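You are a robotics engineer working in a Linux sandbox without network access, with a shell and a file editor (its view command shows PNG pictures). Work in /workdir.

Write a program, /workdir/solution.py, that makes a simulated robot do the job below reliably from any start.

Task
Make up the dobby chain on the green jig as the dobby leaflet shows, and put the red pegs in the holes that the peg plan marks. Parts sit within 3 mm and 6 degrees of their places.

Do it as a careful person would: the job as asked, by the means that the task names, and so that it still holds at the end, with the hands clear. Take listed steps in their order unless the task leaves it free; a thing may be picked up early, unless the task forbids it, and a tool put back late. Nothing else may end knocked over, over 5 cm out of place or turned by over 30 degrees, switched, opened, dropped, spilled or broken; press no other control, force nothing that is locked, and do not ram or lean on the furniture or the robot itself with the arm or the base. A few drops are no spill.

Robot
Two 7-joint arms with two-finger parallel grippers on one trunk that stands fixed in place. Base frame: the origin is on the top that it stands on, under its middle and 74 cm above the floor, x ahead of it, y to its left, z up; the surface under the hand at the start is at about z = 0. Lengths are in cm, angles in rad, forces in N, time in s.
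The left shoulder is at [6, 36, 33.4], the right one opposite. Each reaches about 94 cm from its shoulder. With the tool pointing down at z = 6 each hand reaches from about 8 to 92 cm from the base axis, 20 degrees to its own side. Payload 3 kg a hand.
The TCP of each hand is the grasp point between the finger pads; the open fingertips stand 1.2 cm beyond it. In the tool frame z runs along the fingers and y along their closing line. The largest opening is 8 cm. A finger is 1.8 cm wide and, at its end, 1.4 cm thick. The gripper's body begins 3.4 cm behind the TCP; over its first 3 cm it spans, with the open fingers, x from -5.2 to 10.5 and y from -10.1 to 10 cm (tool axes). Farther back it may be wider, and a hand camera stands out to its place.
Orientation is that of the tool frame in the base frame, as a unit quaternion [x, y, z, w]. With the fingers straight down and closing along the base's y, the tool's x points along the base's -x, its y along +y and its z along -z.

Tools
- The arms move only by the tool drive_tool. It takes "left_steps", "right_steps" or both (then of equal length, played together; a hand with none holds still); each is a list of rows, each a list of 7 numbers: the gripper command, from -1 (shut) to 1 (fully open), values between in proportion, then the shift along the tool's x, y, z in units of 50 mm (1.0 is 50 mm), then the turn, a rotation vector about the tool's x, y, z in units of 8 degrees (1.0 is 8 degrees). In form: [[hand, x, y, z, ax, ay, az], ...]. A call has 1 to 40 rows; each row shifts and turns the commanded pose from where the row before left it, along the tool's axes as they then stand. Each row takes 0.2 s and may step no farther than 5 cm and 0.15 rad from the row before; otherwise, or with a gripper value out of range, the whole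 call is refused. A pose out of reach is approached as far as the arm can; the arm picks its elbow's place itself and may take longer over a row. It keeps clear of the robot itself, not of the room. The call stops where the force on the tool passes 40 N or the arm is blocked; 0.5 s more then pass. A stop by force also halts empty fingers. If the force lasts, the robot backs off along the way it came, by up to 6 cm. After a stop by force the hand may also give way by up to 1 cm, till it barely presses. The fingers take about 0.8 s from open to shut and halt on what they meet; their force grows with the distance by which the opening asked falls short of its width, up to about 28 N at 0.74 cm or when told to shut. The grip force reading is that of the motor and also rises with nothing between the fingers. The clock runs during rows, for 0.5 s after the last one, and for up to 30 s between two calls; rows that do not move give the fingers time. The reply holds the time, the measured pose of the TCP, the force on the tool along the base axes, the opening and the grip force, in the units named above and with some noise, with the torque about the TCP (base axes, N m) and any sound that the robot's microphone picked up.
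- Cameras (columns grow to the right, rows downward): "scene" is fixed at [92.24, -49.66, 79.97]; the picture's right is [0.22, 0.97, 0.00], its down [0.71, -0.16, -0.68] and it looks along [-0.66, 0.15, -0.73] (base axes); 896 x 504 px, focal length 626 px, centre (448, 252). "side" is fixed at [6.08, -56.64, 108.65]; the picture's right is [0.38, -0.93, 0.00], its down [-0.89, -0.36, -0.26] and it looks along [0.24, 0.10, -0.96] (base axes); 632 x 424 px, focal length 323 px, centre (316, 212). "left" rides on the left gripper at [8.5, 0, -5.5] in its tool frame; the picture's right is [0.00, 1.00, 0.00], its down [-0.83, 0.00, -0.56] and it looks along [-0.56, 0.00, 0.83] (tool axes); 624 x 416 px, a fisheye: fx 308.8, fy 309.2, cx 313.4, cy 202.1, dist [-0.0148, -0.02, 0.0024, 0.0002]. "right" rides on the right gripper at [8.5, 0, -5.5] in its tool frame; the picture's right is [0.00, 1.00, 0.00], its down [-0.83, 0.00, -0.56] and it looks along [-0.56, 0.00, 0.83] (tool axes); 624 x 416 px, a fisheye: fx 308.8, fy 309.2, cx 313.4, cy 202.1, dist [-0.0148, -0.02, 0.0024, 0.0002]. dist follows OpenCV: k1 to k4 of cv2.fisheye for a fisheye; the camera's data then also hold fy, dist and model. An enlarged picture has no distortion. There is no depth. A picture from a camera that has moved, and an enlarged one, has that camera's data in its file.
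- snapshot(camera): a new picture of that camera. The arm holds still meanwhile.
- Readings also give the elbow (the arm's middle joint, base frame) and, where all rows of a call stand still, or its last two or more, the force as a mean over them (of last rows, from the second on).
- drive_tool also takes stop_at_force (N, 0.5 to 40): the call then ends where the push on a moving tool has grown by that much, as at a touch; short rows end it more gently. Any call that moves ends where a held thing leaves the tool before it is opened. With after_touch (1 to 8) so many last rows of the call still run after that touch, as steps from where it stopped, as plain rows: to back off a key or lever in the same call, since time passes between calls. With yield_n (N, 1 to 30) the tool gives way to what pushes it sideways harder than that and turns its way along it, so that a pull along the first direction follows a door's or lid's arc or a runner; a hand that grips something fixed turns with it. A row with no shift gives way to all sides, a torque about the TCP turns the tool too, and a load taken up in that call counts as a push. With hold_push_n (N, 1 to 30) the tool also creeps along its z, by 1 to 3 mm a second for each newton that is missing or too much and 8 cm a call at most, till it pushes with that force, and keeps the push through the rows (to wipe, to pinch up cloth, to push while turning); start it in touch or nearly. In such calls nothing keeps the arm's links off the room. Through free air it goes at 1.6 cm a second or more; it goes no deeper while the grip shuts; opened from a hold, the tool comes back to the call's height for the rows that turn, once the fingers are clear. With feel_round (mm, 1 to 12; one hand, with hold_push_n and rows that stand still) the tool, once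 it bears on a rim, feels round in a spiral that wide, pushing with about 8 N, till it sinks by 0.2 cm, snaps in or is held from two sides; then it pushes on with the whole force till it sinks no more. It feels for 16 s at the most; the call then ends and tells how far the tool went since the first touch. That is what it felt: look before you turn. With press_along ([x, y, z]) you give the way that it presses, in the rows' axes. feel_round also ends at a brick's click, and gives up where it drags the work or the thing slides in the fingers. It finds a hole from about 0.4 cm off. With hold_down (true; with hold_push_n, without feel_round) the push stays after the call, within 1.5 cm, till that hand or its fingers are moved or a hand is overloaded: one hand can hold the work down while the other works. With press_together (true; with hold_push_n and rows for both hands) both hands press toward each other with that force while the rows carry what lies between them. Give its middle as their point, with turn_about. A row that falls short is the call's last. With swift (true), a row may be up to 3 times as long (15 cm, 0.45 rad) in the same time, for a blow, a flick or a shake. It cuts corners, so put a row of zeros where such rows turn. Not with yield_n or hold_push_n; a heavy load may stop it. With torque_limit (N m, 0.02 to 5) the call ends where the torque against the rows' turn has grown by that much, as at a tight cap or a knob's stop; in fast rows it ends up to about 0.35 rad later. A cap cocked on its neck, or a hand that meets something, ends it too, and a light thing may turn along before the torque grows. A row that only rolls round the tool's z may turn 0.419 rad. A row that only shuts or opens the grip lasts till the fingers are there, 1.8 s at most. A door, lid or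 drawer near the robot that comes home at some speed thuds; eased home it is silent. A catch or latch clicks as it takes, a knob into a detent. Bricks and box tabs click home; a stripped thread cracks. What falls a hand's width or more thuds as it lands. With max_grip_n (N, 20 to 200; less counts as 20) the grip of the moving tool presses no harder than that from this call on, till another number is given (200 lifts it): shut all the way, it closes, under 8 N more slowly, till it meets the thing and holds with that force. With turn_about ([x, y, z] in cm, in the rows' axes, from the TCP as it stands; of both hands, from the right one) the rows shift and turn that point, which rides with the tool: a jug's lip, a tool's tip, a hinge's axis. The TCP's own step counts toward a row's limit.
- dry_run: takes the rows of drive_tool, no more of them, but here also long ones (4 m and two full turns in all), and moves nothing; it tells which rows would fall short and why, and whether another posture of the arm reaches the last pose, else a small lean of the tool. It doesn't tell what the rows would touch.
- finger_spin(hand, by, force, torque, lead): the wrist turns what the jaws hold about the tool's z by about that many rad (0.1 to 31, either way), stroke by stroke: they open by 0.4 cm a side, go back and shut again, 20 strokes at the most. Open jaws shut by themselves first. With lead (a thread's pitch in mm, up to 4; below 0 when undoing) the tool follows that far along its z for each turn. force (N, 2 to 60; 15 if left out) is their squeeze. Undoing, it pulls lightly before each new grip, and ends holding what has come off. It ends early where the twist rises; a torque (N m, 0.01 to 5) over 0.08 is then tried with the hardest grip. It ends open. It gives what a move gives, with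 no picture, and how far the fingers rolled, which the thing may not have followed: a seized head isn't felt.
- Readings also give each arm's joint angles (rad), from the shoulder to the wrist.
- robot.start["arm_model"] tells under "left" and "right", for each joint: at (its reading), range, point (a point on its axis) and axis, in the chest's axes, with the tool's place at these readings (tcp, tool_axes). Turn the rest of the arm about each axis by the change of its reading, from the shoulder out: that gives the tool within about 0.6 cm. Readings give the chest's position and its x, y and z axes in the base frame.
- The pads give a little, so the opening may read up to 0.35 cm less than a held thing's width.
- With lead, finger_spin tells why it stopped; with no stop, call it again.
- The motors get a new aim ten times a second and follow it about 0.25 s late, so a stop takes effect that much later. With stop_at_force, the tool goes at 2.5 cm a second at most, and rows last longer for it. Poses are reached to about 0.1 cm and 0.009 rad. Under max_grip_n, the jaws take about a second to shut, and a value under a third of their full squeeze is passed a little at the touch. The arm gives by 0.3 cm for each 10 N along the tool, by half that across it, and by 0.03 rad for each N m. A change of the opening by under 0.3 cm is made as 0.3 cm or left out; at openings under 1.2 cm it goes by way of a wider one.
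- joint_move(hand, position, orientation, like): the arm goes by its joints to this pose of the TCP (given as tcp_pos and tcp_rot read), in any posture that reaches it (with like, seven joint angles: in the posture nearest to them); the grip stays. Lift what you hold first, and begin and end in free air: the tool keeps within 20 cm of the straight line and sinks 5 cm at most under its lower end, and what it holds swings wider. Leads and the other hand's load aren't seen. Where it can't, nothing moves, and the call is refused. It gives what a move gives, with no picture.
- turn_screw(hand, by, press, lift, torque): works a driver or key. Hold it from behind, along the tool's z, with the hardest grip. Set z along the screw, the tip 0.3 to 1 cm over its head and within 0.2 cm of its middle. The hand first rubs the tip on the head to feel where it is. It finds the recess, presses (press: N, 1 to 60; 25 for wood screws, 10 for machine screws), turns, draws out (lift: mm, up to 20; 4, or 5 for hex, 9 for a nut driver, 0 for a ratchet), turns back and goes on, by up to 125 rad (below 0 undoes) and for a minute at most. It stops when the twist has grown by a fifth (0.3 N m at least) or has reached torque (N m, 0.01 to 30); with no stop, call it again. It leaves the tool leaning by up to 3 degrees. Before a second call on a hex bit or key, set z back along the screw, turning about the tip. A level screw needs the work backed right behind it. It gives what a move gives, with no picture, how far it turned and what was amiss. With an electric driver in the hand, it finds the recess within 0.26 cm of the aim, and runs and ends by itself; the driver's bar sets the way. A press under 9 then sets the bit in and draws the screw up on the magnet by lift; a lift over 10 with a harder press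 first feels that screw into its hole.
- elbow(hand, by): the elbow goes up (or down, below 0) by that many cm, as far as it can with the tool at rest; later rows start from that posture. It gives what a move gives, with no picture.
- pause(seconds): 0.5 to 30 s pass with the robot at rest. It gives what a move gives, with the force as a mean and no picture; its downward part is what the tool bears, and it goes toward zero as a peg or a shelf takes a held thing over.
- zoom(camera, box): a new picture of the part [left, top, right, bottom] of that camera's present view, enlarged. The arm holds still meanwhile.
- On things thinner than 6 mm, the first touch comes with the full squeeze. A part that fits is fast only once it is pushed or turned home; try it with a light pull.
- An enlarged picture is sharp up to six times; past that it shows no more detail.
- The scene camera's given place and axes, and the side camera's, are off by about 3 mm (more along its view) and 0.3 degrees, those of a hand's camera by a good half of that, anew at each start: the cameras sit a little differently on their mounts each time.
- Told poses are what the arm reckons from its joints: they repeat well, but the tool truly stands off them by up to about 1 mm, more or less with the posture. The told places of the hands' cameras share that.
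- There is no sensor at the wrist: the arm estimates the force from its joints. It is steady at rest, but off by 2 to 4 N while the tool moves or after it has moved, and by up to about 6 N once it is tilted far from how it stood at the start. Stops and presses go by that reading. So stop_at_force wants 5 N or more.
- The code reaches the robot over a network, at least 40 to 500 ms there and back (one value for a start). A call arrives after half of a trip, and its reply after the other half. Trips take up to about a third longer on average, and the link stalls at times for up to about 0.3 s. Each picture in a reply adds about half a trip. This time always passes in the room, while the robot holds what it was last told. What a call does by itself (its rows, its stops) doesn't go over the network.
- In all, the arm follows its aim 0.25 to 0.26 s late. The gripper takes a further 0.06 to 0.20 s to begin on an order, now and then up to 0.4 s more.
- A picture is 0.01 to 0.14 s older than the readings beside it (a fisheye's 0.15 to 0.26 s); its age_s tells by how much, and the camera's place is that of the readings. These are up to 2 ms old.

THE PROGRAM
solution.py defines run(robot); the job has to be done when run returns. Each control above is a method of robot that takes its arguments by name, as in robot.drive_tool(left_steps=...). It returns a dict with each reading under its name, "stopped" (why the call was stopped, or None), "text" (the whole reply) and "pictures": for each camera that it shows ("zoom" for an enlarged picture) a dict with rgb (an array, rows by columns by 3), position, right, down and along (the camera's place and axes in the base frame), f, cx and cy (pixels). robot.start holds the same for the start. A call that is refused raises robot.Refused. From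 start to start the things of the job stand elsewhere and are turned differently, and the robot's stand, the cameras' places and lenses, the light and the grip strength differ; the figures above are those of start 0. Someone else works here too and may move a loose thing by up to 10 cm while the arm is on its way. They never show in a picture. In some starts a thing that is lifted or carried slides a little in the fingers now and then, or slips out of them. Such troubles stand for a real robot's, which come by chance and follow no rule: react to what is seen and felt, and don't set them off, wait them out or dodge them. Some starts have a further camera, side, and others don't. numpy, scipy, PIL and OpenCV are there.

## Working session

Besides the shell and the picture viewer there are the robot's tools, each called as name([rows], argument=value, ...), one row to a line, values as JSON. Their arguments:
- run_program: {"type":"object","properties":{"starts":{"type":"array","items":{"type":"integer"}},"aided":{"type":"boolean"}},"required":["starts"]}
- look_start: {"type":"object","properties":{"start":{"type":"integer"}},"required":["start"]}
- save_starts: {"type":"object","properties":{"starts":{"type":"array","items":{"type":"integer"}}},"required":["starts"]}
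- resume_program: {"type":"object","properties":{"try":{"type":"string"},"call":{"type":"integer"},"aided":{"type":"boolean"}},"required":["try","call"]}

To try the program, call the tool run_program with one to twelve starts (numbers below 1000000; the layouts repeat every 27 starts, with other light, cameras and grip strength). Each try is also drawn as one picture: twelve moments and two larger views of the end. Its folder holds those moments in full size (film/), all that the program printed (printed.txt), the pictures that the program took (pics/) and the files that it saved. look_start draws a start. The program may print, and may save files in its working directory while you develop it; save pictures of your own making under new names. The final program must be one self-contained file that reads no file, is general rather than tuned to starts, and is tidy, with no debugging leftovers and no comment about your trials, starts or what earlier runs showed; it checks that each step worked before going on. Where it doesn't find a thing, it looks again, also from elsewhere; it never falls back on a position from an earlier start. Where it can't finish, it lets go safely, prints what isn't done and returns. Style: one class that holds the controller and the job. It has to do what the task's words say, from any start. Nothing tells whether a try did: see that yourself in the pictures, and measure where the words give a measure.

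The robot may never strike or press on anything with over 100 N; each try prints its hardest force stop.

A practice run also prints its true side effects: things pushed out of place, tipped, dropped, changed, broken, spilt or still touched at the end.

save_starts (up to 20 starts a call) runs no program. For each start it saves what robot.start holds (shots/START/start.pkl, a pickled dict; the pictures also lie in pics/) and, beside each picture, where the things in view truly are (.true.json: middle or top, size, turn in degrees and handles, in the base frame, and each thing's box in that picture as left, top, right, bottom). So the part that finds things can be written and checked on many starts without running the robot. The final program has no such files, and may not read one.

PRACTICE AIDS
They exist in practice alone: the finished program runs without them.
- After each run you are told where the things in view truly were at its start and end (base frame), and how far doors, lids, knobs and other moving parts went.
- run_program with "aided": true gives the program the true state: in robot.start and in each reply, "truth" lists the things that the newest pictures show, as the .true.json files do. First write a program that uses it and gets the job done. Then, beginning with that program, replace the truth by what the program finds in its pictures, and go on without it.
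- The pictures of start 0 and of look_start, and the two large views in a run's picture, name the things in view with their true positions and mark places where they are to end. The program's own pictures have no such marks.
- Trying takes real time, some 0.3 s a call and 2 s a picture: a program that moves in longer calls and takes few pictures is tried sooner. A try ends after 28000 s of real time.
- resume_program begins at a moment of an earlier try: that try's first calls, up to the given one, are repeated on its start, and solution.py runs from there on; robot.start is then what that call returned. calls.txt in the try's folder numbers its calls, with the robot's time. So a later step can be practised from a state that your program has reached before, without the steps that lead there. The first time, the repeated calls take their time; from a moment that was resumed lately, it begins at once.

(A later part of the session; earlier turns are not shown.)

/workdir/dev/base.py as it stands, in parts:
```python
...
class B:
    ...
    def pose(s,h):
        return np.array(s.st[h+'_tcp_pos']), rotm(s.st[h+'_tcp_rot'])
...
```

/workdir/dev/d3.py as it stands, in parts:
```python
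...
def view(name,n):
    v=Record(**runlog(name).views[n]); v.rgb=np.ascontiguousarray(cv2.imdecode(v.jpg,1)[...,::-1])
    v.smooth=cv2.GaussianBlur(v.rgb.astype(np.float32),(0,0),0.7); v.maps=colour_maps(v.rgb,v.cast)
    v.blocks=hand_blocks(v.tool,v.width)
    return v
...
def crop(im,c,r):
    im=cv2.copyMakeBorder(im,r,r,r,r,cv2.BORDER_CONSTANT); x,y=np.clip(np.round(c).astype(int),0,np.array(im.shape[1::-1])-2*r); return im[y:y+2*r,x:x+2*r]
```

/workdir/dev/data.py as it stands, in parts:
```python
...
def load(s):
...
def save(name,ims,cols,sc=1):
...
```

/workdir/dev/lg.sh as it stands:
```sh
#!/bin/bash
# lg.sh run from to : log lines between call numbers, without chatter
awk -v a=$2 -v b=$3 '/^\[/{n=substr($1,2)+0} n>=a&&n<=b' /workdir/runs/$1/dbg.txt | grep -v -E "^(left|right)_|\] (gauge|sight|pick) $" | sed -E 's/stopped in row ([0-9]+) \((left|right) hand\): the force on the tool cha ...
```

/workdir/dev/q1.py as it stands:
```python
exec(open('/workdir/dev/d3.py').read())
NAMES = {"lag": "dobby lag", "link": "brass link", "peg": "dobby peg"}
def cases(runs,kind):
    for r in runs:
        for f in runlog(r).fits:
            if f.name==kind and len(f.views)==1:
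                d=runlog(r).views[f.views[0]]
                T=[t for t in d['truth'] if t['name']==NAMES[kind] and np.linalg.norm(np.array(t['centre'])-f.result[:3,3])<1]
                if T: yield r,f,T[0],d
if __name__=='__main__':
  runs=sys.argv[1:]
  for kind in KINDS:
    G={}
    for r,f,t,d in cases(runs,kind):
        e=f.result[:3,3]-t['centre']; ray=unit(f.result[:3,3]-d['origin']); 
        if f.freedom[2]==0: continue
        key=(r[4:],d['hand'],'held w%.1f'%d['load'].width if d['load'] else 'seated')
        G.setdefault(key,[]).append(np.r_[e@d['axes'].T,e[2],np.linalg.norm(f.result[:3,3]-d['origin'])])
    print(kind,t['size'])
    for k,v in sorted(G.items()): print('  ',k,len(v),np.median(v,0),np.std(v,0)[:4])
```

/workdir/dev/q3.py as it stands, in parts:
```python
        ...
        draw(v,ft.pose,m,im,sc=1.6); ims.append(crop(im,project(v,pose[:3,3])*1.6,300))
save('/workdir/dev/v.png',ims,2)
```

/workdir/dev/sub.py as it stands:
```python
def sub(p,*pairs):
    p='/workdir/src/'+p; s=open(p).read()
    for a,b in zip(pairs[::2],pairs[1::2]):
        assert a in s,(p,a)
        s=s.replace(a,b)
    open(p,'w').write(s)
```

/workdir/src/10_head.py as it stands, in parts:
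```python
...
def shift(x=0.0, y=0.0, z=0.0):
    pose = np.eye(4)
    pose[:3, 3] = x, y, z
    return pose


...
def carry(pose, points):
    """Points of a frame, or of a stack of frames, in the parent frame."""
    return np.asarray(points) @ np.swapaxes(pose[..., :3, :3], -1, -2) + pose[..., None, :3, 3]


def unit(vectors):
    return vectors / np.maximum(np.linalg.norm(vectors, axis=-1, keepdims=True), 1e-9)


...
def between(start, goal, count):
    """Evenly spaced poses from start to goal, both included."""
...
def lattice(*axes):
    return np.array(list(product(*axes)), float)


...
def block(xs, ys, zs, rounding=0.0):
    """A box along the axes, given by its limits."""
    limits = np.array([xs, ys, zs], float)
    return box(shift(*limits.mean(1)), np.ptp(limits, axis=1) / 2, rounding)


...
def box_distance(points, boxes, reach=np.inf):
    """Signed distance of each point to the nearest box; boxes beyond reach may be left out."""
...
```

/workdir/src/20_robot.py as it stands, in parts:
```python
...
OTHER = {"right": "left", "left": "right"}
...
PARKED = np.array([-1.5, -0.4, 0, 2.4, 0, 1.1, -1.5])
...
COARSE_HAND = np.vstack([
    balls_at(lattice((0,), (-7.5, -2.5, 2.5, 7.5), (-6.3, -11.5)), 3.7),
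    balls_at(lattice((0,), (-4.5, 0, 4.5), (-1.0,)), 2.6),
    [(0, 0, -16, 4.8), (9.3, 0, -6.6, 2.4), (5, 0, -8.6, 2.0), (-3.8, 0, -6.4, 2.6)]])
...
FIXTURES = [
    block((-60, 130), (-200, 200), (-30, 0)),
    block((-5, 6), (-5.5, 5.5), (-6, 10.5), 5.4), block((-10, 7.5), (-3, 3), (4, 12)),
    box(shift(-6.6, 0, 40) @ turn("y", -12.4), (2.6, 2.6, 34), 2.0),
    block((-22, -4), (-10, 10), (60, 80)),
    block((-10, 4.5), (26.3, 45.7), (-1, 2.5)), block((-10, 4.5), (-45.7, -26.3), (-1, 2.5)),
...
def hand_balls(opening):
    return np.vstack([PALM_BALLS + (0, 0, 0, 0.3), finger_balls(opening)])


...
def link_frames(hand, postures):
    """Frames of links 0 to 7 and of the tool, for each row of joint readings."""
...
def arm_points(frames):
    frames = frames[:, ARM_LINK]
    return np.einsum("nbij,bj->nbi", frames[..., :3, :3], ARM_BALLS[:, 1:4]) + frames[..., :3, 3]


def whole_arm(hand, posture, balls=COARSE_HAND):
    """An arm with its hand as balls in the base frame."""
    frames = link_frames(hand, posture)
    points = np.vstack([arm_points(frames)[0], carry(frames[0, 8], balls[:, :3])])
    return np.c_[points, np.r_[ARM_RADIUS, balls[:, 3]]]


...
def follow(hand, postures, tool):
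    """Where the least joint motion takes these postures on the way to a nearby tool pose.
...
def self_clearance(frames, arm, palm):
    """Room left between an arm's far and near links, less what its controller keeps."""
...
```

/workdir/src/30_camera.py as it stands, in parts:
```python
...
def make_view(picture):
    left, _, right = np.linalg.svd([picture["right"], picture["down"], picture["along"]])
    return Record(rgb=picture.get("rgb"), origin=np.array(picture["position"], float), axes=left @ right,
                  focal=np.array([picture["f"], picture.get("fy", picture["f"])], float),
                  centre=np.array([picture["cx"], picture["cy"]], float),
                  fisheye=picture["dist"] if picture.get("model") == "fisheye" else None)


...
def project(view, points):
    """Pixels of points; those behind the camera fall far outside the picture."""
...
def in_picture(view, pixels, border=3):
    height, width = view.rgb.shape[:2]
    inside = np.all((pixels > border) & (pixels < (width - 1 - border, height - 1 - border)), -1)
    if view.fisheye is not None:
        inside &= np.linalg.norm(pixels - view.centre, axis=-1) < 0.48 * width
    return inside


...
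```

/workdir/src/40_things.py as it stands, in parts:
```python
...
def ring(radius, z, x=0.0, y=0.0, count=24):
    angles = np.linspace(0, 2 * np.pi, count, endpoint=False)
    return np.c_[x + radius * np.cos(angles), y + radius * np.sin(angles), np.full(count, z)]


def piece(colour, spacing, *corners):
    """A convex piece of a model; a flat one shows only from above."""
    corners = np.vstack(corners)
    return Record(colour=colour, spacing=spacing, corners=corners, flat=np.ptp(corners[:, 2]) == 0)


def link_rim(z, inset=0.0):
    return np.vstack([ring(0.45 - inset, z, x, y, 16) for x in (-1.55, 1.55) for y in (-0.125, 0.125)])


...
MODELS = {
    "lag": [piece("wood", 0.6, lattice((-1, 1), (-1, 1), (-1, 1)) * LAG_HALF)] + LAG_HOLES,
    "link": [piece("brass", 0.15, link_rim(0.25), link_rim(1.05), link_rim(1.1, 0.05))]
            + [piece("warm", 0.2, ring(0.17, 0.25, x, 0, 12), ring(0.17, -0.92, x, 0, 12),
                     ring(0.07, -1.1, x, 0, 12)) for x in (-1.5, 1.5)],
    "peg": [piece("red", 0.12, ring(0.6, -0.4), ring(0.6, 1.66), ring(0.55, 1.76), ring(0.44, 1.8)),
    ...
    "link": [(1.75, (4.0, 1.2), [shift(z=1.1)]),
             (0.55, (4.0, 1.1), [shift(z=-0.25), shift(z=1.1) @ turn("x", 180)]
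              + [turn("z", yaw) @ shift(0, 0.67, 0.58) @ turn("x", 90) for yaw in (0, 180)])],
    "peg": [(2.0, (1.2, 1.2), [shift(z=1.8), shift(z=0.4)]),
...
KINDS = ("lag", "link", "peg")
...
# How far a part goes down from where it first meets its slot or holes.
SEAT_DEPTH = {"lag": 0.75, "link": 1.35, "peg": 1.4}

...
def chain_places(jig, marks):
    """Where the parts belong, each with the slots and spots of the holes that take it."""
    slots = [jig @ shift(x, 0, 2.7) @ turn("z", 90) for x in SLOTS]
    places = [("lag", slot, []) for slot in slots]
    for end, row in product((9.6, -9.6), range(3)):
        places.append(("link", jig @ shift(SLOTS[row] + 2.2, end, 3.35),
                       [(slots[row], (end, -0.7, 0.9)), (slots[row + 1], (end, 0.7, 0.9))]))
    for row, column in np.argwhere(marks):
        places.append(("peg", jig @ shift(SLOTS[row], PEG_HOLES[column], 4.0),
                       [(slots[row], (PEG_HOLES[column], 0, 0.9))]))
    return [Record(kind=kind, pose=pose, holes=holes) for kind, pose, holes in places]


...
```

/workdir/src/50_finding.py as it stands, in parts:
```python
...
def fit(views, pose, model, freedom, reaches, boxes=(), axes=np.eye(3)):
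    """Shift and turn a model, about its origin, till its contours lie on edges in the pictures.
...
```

```bash
cd /workdir && cat > dev/q4.py <<'EOF'
exec(open('/workdir/dev/d3.py').read())
import re
out,_=pickle.load(open('runs/016_start21/dry.pkl','rb'))
for o in out:
    m=re.search(r'\(row (\d+): ([^;]*); short by ([\d.]+)',o['text']); h=o['h']
    P=between(o['tool'],o['goal'],o['n']+1); q=o['q']
    k=int(m.group(1)) if m else o['n']
    p=P[k].copy()
    if m: p[:3,3]-=unit(P[-1][:3,3]-P[0][:3,3])*float(m.group(3))
    for t in between(o['tool'],p,5): q=follow(h,q,t)[0]
    if np.isnan(q[0]): print(h,o['name'],'nan'); continue
    A=whole_arm(h,q,hand_balls(8)); C=whole_arm(h,q)[35:]
    mast=box_distance(A[9:,:3],FIXTURES[1:5])-A[9:,3]
    def gap(A,B): return (cdist(A[:,:3],B[:,:3])-A[:,3:]-B[:,3]).min()
    foot=whole_arm(OTHER[h],PARKED)
    fr=link_frames(h,q)
    print(h[0],o['name'],o['yaw'],o['pitch'],m.group(2)[-18:] if m else 'ok',p[:3,3].round(1),'mast %.1f'%mast.min(),'foot coarse %.1f fine %.1f arm %.1f'%(gap(C,foot[:4]),gap(A[35:],foot[:4]),gap(A[9:35],foot[:4])),'link1 %.1f'%gap(C,foot[4:9]),'self %.1f'%self_clearance(fr,arm_points(fr),carry(fr[:,8],COARSE_HAND[:,:3]))[0])
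EOF
python3 dev/q4.py
```

```text
r mast 0 0 t the robot's body [11.2 -2.5  7.3] mast -1.9 foot coarse 21.9 fine 22.2 arm 32.0 link1 22.2 self 6.6
r mast 90 0 t the robot's body [11.2 -2.5  7.4] mast -1.6 foot coarse 26.6 fine 27.1 arm 32.0 link1 26.9 self 6.7
r mast 180 0 t the robot's body [ 7.2 -1.4  5.9] mast -2.7 foot coarse 20.1 fine 20.2 arm 30.1 link1 20.6 self 6.3
r mast -90 0 t the robot's body [11.  -2.5  7.3] mast -1.7 foot coarse 21.4 fine 21.1 arm 32.0 link1 21.6 self 0.8
r mast 0 35 t the robot's body [ 5.9 -1.1  5.4] mast -1.9 foot coarse 19.7 fine 19.9 arm 28.0 link1 20.9 self 6.1
r mast 180 -35 t the robot's body [ 5.4 -0.9  5.3] mast -1.7 foot coarse 19.5 fine 19.7 arm 27.6 link1 20.7 self 8.0
r masthi 0 0 t the robot's body [ 7.8 -2.5 26. ] mast -2.4 foot coarse 28.9 fine 28.7 arm 42.4 link1 22.3 self 6.3
r masthi 90 0 t the robot's body [ 7.1 -2.4 26. ] mast -1.5 foot coarse 32.9 fine 33.1 arm 42.2 link1 26.7 self 6.9
r masthi 180 0 t the robot's body [ 2.4 -1.4 26. ] mast -1.2 foot coarse 28.1 fine 27.9 arm 41.7 link1 20.7 self 7.0
r masthi -90 0 t the robot's body [ 7.4 -2.4 26. ] mast -1.2 foot coarse 28.9 fine 28.6 arm 42.3 link1 21.6 self 7.9
r masthi 0 35 t the robot's body [ 1.1 -1.1 26. ] mast -2.2 foot coarse 27.0 fine 26.8 arm 39.3 link1 20.6 self 6.4
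r masthi 180 -35 t the robot's body [-1.3 -0.6 26. ] mast -0.8 foot coarse 26.8 fine 26.6 arm 38.7 link1 20.0 self 8.3
r other 0 0 meet the other arm [22.8 27.6 10.4] mast 7.1 foot coarse 5.1 fine 4.8 arm 16.4 link1 3.1 self 7.3
r other 90 0 t the robot's body [23.4 27.3 10.6] mast 9.2 foot coarse 5.4 fine 5.1 arm 17.4 link1 3.8 self 7.0
r other 180 0 meet the other arm [22.7 27.6 10.4] mast 9.7 foot coarse 8.3 fine 8.3 arm 17.1 link1 7.0 self 6.9
r other -90 0 t the robot's body [23.4 27.3 10.7] mast 13.5 foot coarse 5.6 fine 5.3 arm 18.1 link1 3.9 self 8.1
r other 0 35 t the robot's body [17.8 30.1  7.9] mast 14.3 foot coarse 3.7 fine 4.0 arm 16.8 link1 2.1 self 6.5
r other 180 -35 t the robot's body [17.8 30.1  7.9] mast 16.2 foot coarse 3.6 fine 3.9 arm 16.9 link1 5.4 self 8.3
r other2 0 0 meet the other arm [25.5 26.3 28.8] mast 6.6 foot coarse 20.1 fine 20.3 arm 33.1 link1 8.5 self 7.2
r other2 90 0 meet the other arm [25.8 26.1 28.8] mast 7.9 foot coarse 18.8 fine 18.9 arm 33.5 link1 9.0 self 7.2
r other2 180 0 meet the other arm [23.6 27.2 28.3] mast 8.0 foot coarse 18.3 fine 18.6 arm 32.4 link1 10.8 self 7.2
r other2 -90 0 meet the other arm [26.2 25.9 29. ] mast 14.2 foot coarse 19.2 fine 19.3 arm 34.7 link1 9.5 self 7.8
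r other2 0 35 meet the other arm [22.5 27.7 28. ] mast 10.8 foot coarse 17.5 fine 17.7 arm 34.6 link1 10.5 self 6.7
r other2 180 -35 meet the other arm [21.1 28.5 27.5] mast 11.4 foot coarse 16.2 fine 16.5 arm 33.3 link1 10.0 self 8.1
r own 0 0 t the robot's body [ 25.7 -31.9   9.2] mast 21.6 foot coarse 53.7 fine 53.9 arm 59.0 link1 54.2 self -0.9
r own 90 0 t the robot's body [ 25.7 -31.9   9.2] mast 19.3 foot coarse 58.3 fine 58.6 arm 61.2 link1 58.8 self -1.2
numpy/linalg/_linalg.py:2431: RuntimeWarning: invalid value encountered in det
  r = _umath_linalg.det(a, signature=signature)
Traceback (most recent call last):
  File "/workdir/dev/q4.py", line 10, in <module>
    for t in between(o['tool'],p,5): q=follow(h,q,t)[0]
                                       ~~~~~~^^^^^^^
  File "<string>", line 279, in follow
  File "<string>", line 49, in difference
  File "scipy/spatial/transform/_rotation.pyx", line 1159, in scipy.spatial.transform._rotation.Rotation.from_matrix
numpy.linalg.LinAlgError: SVD did not converge
```

```bash
cd /workdir && python3 - <<'EOF'
s=open('dev/q4.py').read()
s=s.replace("for o in out:","for o in out:\n    if 'other' not in o['name'] and (o['h']=='right' or o['name']!='mast'): continue").replace("q=follow(h,q,t)[0]","q=q if np.isnan(q[0]) else follow(h,q,t)[0]")
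s=s[:s.index("    print(h[0]")]+"    print(h[0],o['name'],o['yaw'],o['pitch'],m.group(2)[-12:] if m else 'ok',m.group(3),p[:3,3].round(1),'mast %.1f'%mast.min(),'footbox %.1f'%(box_distance(A[35:,:3],FIXTURES[5:])-A[35:,3]).min(),'foot coarse %.1f'%gap(C,foot[:4]),'hand-any %.1f'%gap(C,foot[4:]),'arm-any %.1f'%gap(A[9:35],foot))\n"
open('dev/q4.py','w').write(s)
EOF
python3 dev/q4.py
```

```text
r other 0 0 he other arm 0.4 [22.8 27.6 10.4] mast 7.1 footbox 6.6 foot coarse 5.1 hand-any 3.1 arm-any 1.4
r other 90 0 robot's body 0.4 [23.4 27.3 10.6] mast 9.2 footbox 6.5 foot coarse 5.4 hand-any 3.8 arm-any 2.0
r other 180 0 he other arm 0.7 [22.7 27.6 10.4] mast 9.7 footbox 9.3 foot coarse 8.3 hand-any 3.5 arm-any 1.3
r other -90 0 robot's body 0.5 [23.4 27.3 10.7] mast 13.5 footbox 6.7 foot coarse 5.6 hand-any 3.9 arm-any 2.2
r other 0 35 robot's body 0.3 [17.8 30.1  7.9] mast 14.3 footbox 3.5 foot coarse 3.7 hand-any 2.1 arm-any 0.1
r other 180 -35 robot's body 0.6 [17.8 30.1  7.9] mast 16.2 footbox 3.4 foot coarse 3.6 hand-any 5.4 arm-any 0.7
r other2 0 0 he other arm 0.6 [25.5 26.3 28.8] mast 6.6 footbox 22.4 foot coarse 20.1 hand-any 1.7 arm-any 2.3
r other2 90 0 he other arm 0.5 [25.8 26.1 28.8] mast 7.9 footbox 21.1 foot coarse 18.8 hand-any 1.3 arm-any 2.9
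r other2 180 0 he other arm 0.7 [23.6 27.2 28.3] mast 8.0 footbox 20.8 foot coarse 18.3 hand-any 0.8 arm-any 1.5
r other2 -90 0 he other arm 0.3 [26.2 25.9 29. ] mast 14.2 footbox 21.5 foot coarse 19.2 hand-any 1.6 arm-any 5.2
r other2 0 35 he other arm 0.7 [22.5 27.7 28. ] mast 10.8 footbox 20.1 foot coarse 17.5 hand-any 2.6 arm-any 8.7
r other2 180 -35 he other arm 0.4 [21.1 28.5 27.5] mast 11.4 footbox 18.9 foot coarse 16.2 hand-any 1.6 arm-any 8.2
l mast 0 0 robot's body 0.6 [11.2  2.5  7.3] mast -1.8 footbox 16.9 foot coarse 21.9 hand-any 22.1 arm-any 25.3
l mast 90 0 robot's body 0.6 [11.2  2.5  7.4] mast -1.6 footbox 16.4 foot coarse 26.6 hand-any 26.9 arm-any 25.4
l mast 180 0 robot's body 0.6 [7.2 1.4 5.9] mast -2.7 footbox 16.2 foot coarse 20.1 hand-any 20.5 arm-any 24.6
l mast -90 0 robot's body 0.6 [11.2  2.5  7.4] mast -1.6 footbox 20.9 foot coarse 21.5 hand-any 21.7 arm-any 25.4
l mast 0 35 robot's body 0.6 [5.9 1.1 5.4] mast -1.9 footbox 16.4 foot coarse 19.7 hand-any 20.9 arm-any 21.6
l mast 180 -35 robot's body 0.5 [5.8 1.  5.4] mast -1.3 footbox 16.4 foot coarse 19.7 hand-any 20.9 arm-any 21.3
l other 0 0 he other arm 0.7 [ 22.7 -27.7  10.3] mast 7.1 footbox 6.5 foot coarse 5.0 hand-any 3.1 arm-any 1.3
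l other 90 0 robot's body 0.7 [ 23.2 -27.4  10.6] mast 9.2 footbox 6.4 foot coarse 5.3 hand-any 3.6 arm-any 1.9
l other 180 0 he other arm 0.7 [ 22.7 -27.7  10.3] mast 9.7 footbox 9.3 foot coarse 8.4 hand-any 3.5 arm-any 1.3
l other -90 0 robot's body 0.7 [ 23.2 -27.4  10.6] mast 13.3 footbox 6.4 foot coarse 5.2 hand-any 3.6 arm-any 1.8
l other 0 35 robot's body 0.5 [ 17.7 -30.2   7.8] mast 14.2 footbox 3.3 foot coarse 3.5 hand-any 1.9 arm-any -0.0
l other 180 -35 robot's body 0.3 [ 17.8 -30.1   7.9] mast 16.1 footbox 3.5 foot coarse 3.7 hand-any 5.5 arm-any 0.8
l other2 0 0 he other arm 0.7 [ 25.4 -26.3  28.7] mast 6.7 footbox 22.3 foot coarse 20.0 hand-any 1.6 arm-any 2.3
l other2 90 0 he other arm 0.6 [ 25.8 -26.1  28.8] mast 8.1 footbox 21.2 foot coarse 18.8 hand-any 1.3 arm-any 3.0
l other2 180 0 he other arm 0.5 [ 23.7 -27.2  28.3] mast 7.7 footbox 20.8 foot coarse 18.4 hand-any 0.9 arm-any 1.4
l other2 -90 0 he other arm 0.6 [ 26.  -26.   28.9] mast 14.4 footbox 21.3 foot coarse 19.0 hand-any 1.5 arm-any 5.1
l other2 0 35 he other arm 0.6 [ 22.7 -27.7  28. ] mast 11.0 footbox 20.2 foot coarse 17.7 hand-any 2.8 arm-any 8.9
l other2 180 -35 he other arm 0.4 [ 21.1 -28.5  27.6] mast 11.2 footbox 18.9 foot coarse 16.2 hand-any 1.6 arm-any 8.0
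```

```bash
cd /workdir && python3 - <<'EOF'
exec(open('dev/sub.py').read())
sub('40_things.py','''ring(0.45 - inset, z, x, y, 16) for x in (-1.55, 1.55) for y in (-0.125, 0.125)''','''ring(0.43 - inset, z, x, y, 16) for x in (-1.59, 1.59) for y in (-0.16, 0.16)''',
'''link_rim(0.25), link_rim(1.05), link_rim(1.1, 0.05))]
            + [piece("warm", 0.2, ring(0.17, 0.25, x, 0, 12), ring(0.17, -0.92, x, 0, 12),
                     ring(0.07, -1.1, x, 0, 12)) for x in (-1.5, 1.5)],''','''link_rim(0.2), link_rim(1.07), link_rim(1.11, 0.04))]
            + [piece("warm", 0.2, ring(0.185, 0.2, x, 0, 12), ring(0.185, -0.95, x, 0, 12),
                     ring(0.09, -1.1, x, 0, 12)) for x in (-1.5, 1.5)],''',
'shift(z=-0.25)','shift(z=-0.2)','shift(0, 0.67, 0.58)','shift(0, 0.65, 0.59)','"link": 1.35','"link": 1.3','end, 3.35)','end, 3.4)')
EOF
cat > dev/q5.py <<'EOF'
exec(open('/workdir/dev/q1.py').read().split("if __name__")[0])
runs=sys.argv[1:]
for kind in KINDS[1:]:
    G={}
    for r,f,t,d in cases(runs,kind):
        if f.freedom[2]==0: continue
        v=view(r,f.views[0]); p=f.result.copy(); p[:3,3]=t['centre']
        m=fit([v],p,MODELS[kind],f.freedom,f.reaches,f.boxes,f.axes)
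        e=m.pose[:3,3]-t['centre']
        key=(r[4:],d['hand'],'held w%.1f'%d['load'].width if d['load'] else 'seated')
        G.setdefault(key,[]).append(np.r_[e@d['axes'].T,e[2],m.quality,np.degrees(np.arccos(min(1,m.pose[2,2])))-t['tilt']])
    print(kind)
    for k,v in sorted(G.items()): print('  ',k,len(v),np.median(v,0),np.std(v,0))
EOF
OMP_NUM_THREADS=1 python3 dev/q5.py 015_start16 015_start22; dev/lg.sh 015_start22 1030 1075 150 | grep -v "^ "
```

```text
link
   ('start16', 'right', 'held w1.1') 24 [ 0.07  0.07 -0.11  0.13  0.43 -1.74] [ 0.04  0.12  0.1   0.1   0.12 10.58]
   ('start16', 'right', 'held w4.0') 4 [ 0.03  0.14  0.06 -0.    0.59  0.08] [0.04 0.03 0.07 0.07 0.03 0.96]
   ('start16', 'right', 'seated') 6 [ 0.06  0.11  0.08 -0.04  0.49  0.  ] [0.04 0.05 0.04 0.04 0.02 0.  ]
   ('start22', 'left', 'held w1.1') 12 [ 0.03  0.1  -0.09  0.13  0.42 -0.7 ] [0.04 0.04 0.09 0.08 0.07 1.66]
   ('start22', 'left', 'seated') 3 [0.03 0.13 0.03 0.04 0.52 0.  ] [0.03 0.03 0.04 0.05 0.04 0.  ]
   ('start22', 'right', 'held w1.1') 11 [-0.02  0.15 -0.04  0.06  0.37 -0.02] [0.04 0.04 0.11 0.1  0.13 2.23]
   ('start22', 'right', 'seated') 3 [ 0.02  0.18 -0.02  0.12  0.52  0.  ] [0.05 0.02 0.17 0.22 0.03 0.  ]
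peg
   ('start16', 'right', 'held w1.2') 6 [ 0.06  0.06 -0.09  0.09  0.45 -0.22] [0.04 0.03 0.09 0.09 0.09 0.33]
   ('start16', 'right', 'seated') 2 [ 0.08  0.08 -0.23  0.24  0.36  0.  ] [0.01 0.02 0.01 0.01 0.02 0.  ]
   ('start22', 'left', 'held w1.2') 17 [ 0.04  0.17  0.08  0.01  0.46 -1.1 ] [0.03 0.06 0.15 0.12 0.1  1.25]
   ('start22', 'left', 'seated') 5 [ 0.05  0.17 -0.14  0.22  0.38  0.  ] [0.02 0.02 0.06 0.04 0.01 0.  ]
   ('start22', 'right', 'held w1.2') 3 [ 0.06  0.13 -0.02 -0.03  0.55 -0.5 ] [0.04 0.05 0.16 0.13 0.15 2.66]
   ('start22', 'right', 'seated') 1 [-0.03  0.07 -0.32  0.33  0.35  0.  ] [0. 0. 0. 0. 0. 0.]
[1030] inspect done 0.7s [16.75 -1.28 0.6 ] z[ 0.9 -0.43 0. ] yaw-25.4 | err [0.05 0.02 0. ] tyaw 64.0 ttilt 90
[1030] survey done 28.1s 
[1030] next_pick peg
[1030] next_pick done 1.3s [38.32 27.09 0.6 ] z[-1. -0. 0.] yaw-179.8 right w1.2 pitch44 gap0.71 tool [37.01 27.24 1.85] z[ 0.71 -0.06 -0.7 ] yaw15.2
[1031] joint left 0 [49.85 41.1 24.9 ] w 7.99 F [-0.4 0.5 1.8] t 1736.7 
[1032] joint left 0 [ 9.01 79.15 36.9 ] w 7.99 F [0.7 0.1 1.1] t 1739.8 
[1033] joint right 0 [ 36.63 -53. 43.22] w 7.99 F [-1.3 -0.8 -1.2] t 1742.6 
[1034] joint right 0 [ 58.54 -23.93 32.31] w 7.99 F [-1.4 -0.8 0.1] t 1745.0 
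[1035] joint right 0 [36.03 21.75 11.27] w 7.99 F [-0.6 -1.6 1.5] t 1747.4 
[1037] fit peg q0.54 n79 moved [-0.02 -0.07 0. ] [-0. 0. -0.16] 
[1038] drive right 1 [36.08 21.72 11.3 ] w 2.24 F [-0.7 -1.6 1.8] t 1750.7 
[1039] drive right 4 [37. 27.13 5.69] w 2.24 F [-0.7 -2.7 2.2] t 1752.3 
[1040] drive right 10 {'stop_at_force': 8} [37.05 27.16 1.97] w 2.21 F [-3.6 -3.6 6.7] t 1755.1 
[1041] drive right 1 [36.98 27.23 1.87] w 1.09 F [-2.8 -0.1 3.5] t 1756.3 
[1042] drive right 3 [36.98 27.09 5.55] w 1.09 F [-0.6 -0.1 1.3] t 1757.8 
[1043] drive right 6 [36.1 21.68 11.32] w 1.09 F [-0.5 -1.6 0.8] t 1759.8 
[1045] fit peg q0.38 n65 moved [ 0.19 -0.05 0.31] [-0.45 4.82 -0.87] 
[1045] gauge done 0.1s tool in part [-0.79 -0.34 1.58] z[ 0.61 0.16 -0.77] yaw-165.3
[1045] insert [26.91 13.92 4. ] right w1.2 pitch39 gap1.00 tool [26.59 13.12 5.58] z[ 0.32 0.55 -0.77] yaw-120.6
[1046] joint right 0 [39.18 18.55 25.82] w 1.09 F [-1.3 -1.4 0.2] t 1765.3 
[1047] joint right 0 [37. 12.4 15.98] w 1.09 F [-1. 0.5 0.2] t 1767.8 
[1048] joint right 0 [26.59 13.11 12.06] w 1.09 F [ 1.2 -0.1 1.4] t 1769.0 
[1050] fit peg q0.56 n56 moved [ 0.09 0.02 -0.27] [-6.17 3.64 0.04] 
[1050] gauge done 0.0s tool in part [-1.08 -0.34 1.72] z[ 0.7 0.19 -0.69] yaw-165.4
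[1050] fit top q0.63 n83 moved [-0.02 0.06 0.08] [0. 0. 0.2] 
[1050] sight done 0.1s target-place [-0.05 0.06 0.08] held-target [ 0.18 -0.05 6.15]
[1051] drive right 1 [26.31 13. 9.59] w 1.09 F [ 1.1 -0.1 1.2] t 1771.7 
[1052] drive right 4 {'stop_at_force': 10} [26.38 12.97 7.84] w 1.09 F [1.8 0.8 0.8] t 1773.3 
[1054] fit peg q0.55 n53 moved [ 0.09 0.16 -0.04] [-2.07 1.22 0.02] 
[1054] gauge done 0.0s tool in part [-1.33 -0.41 1.7 ] z[ 0.73 0.19 -0.66] yaw-165.4
[1054] fit top q0.82 n9 moved [-0.04 0.05 0.05] [0. 0. 0.] 
[1054] sight done 0.1s target-place [-0.04 0.05 0.05] held-target [0.13 0.17 2.01]
[1055] drive right 3 {'stop_at_force': 8} [26.17 12.73 7.36] w 1.09 F [0.8 1.3 1.3] t 1776.4 
[1056] drive right 10 {'stop_at_force': 8} [26.24 12.84 5.74] w 1.09 F [1.1 0.6 3.3] t 1779.3 TOUCH r10
[1057] drive right 1 [26.23 12.83 5.74] w 1.68 F [0.7 0.6 2.6] t 1780.5 
[1058] drive right 3 [26.2 12.76 9.56] w 1.68 F [ 0.4 -0.4 -1.2] t 1781.9 
[1059] drive right 2 [26.62 13.08 12.05] w 1.68 F [1.1 0.5 0.1] t 1783.0 
[1060] drive right 1 [26.57 13.11 12.08] w 7.99 F [ 1. 0.7 -0.3] t 1784.6 
[1062] fit peg q0.46 n54 moved [-0.07 -0.05 0.01] [0. 0. 0.] 
[1062] insert done 0.4s True
[1062] next_pick peg
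[1062] next_pick done 2.6s [16.75 -1.28 0.6 ] z[ 0.9 -0.43 0. ] yaw-25.4 left w1.2 pitch90 gap0.84 tool [16.48 -1.15 1.34] z[ 0. -0. -1.] yaw-25.4
[1063] joint right 0 [ 46.79 -39.88 19.24] w 7.99 F [ 0.4 -1. -1. ] t 1792.6 
[1064] joint right 0 [ 35.75 -53.63 13.93] w 7.99 F [ 0. -0.5 -0.7] t 1794.2 
[1065] joint right 0 [ 9.11 -79.2 36.95] w 7.99 F [ 1.5 1.1 -0.7] t 1797.6 
[1066] joint left 0 [40.92 41.03 16. ] w 7.99 F [0.1 0.5 1.6] t 1800.8 
[1067] joint left 0 [16.49 -1.2 10.2 ] w 7.99 F [1. 1. 1.2] t 1803.4 
[1069] fit peg q0.49 n76 moved [-0.15 -0.05 0. ] [-0. -0. -0.46] | err [-0.1 -0.03 0. ] tyaw 64.0 ttilt 90
[1070] drive left 1 [16.51 -1.2 10.19] w 2.31 F [0.9 1.1 1.4] t 1806.7 
[1071] drive left 3 [16.28 -1.16 5.16] w 2.31 F [-0.2 0.1 1.9] t 1808.1 
[1072] drive left 10 {'stop_at_force': 8} [16.37 -1.21 1.35] w 2.31 F [0.8 1. 1.7] t 1810.9 
[1073] drive left 1 [16.38 -1.2 1.31] w 1.12 F [0.2 1.4 2. ] t 1812.3 
[1074] drive left 3 [16.3 -1.2 5.19] w 1.12 F [-0.1 0.9 -0.3] t 1813.8 
[1075] drive left 4 [16.49 -1.21 10.19] w 1.12 F [ 1.1 0.5 -0.2] t 1815.3 
```

```bash
cd /workdir && cat > dev/q6.py <<'EOF'
exec(open('/workdir/dev/d3.py').read())
import json
ims=[]
def wire(im,v,b,col,sc):
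    c=lattice((-1,1),(-1,1),(-1,1))*(b.half+b.rounding); P=carry(b.pose,c)
    for i in range(8):
        for j in range(i):
            if (c[i]!=c[j]).sum()==1:
                cv2.polylines(im,[((project(v,np.linspace(P[i],P[j],8))+.5)*sc-.5).round().astype(np.int32)],False,col,1,cv2.LINE_AA)
def circ(im,v,r,z,x,y,col,sc): cv2.polylines(im,[((project(v,ring(r,z,x,y,40))+.5)*sc-.5).round().astype(np.int32)],True,col,1,cv2.LINE_AA)
V=[]
for s in sys.argv[1:]:
    for cam in('scene','side'):
        f=f'/workdir/shots/{s}/pics/000_{cam}'
        if os.path.exists(f+'.png'):
            p=json.load(open(f+'.json')); p['rgb']=cv2.imread(f+'.png')[...,::-1].copy(); V.append(make_view(p))
for s in (21,22): V+=[v for v in load(s)[0] if v.tag=='survey' and np.linalg.norm(v.origin[:2])<22]
for v in V:
    c=project(v,np.array([1,0,6.])); 
    if not in_picture(v,c): continue
    sc=np.linalg.norm(v.origin-(1,0,6))/v.focal[0]*16
    im=cv2.resize((255*(v.rgb/255)**0.7).astype(np.uint8),None,fx=sc,fy=sc,interpolation=cv2.INTER_CUBIC)
    exec(open('/tmp/shape.py').read())
    im=crop(im,c*sc,160).copy(); cv2.putText(im,str(v.origin.round()),(3,14),0,0.45,(255,255,0),1); ims.append(im)
save('/workdir/dev/v.png',ims[:12],4)
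EOF
cat > /tmp/shape.py <<'EOF'
wire(im,v,FIXTURES[2],(0,255,255),sc); circ(im,v,5.5,0,.5,0,(255,0,255),sc); circ(im,v,5.5,4,.5,0,(255,0,255),sc)
EOF
ls shots | tr '\n' ' '; python3 dev/q6.py 0 2 3 5 8 16 21
```

```text
0 1 10 11 12 13 14 15 16 17 18 19 2 20 21 22 23 24 25 26 27 28 29 3 4 5 6 7 8 9 
```

View /workdir/dev/v.png

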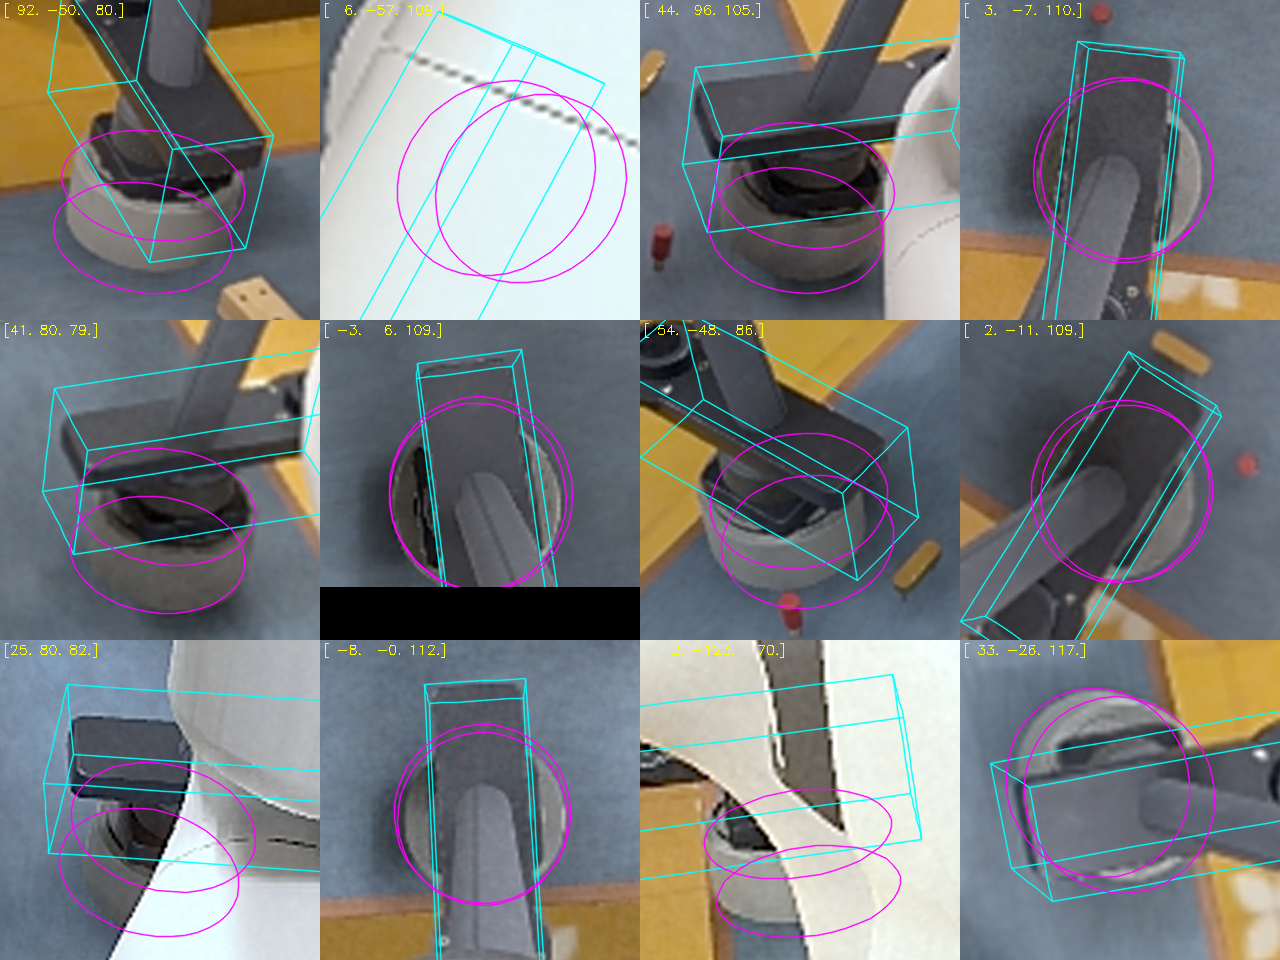

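```bash
cd /workdir && cat > /tmp/shape.py <<'EOF'
wire(im,v,block((-10,7),(-2.8,2.8),(7,9.3)),(0,255,255),sc); circ(im,v,5.2,0,-.9,0,(255,0,255),sc); circ(im,v,5.2,3.8,-.9,0,(255,0,255),sc)
EOF
python3 dev/q6.py 0 2 3 5 8 22 21
```

```text
(no output)
```

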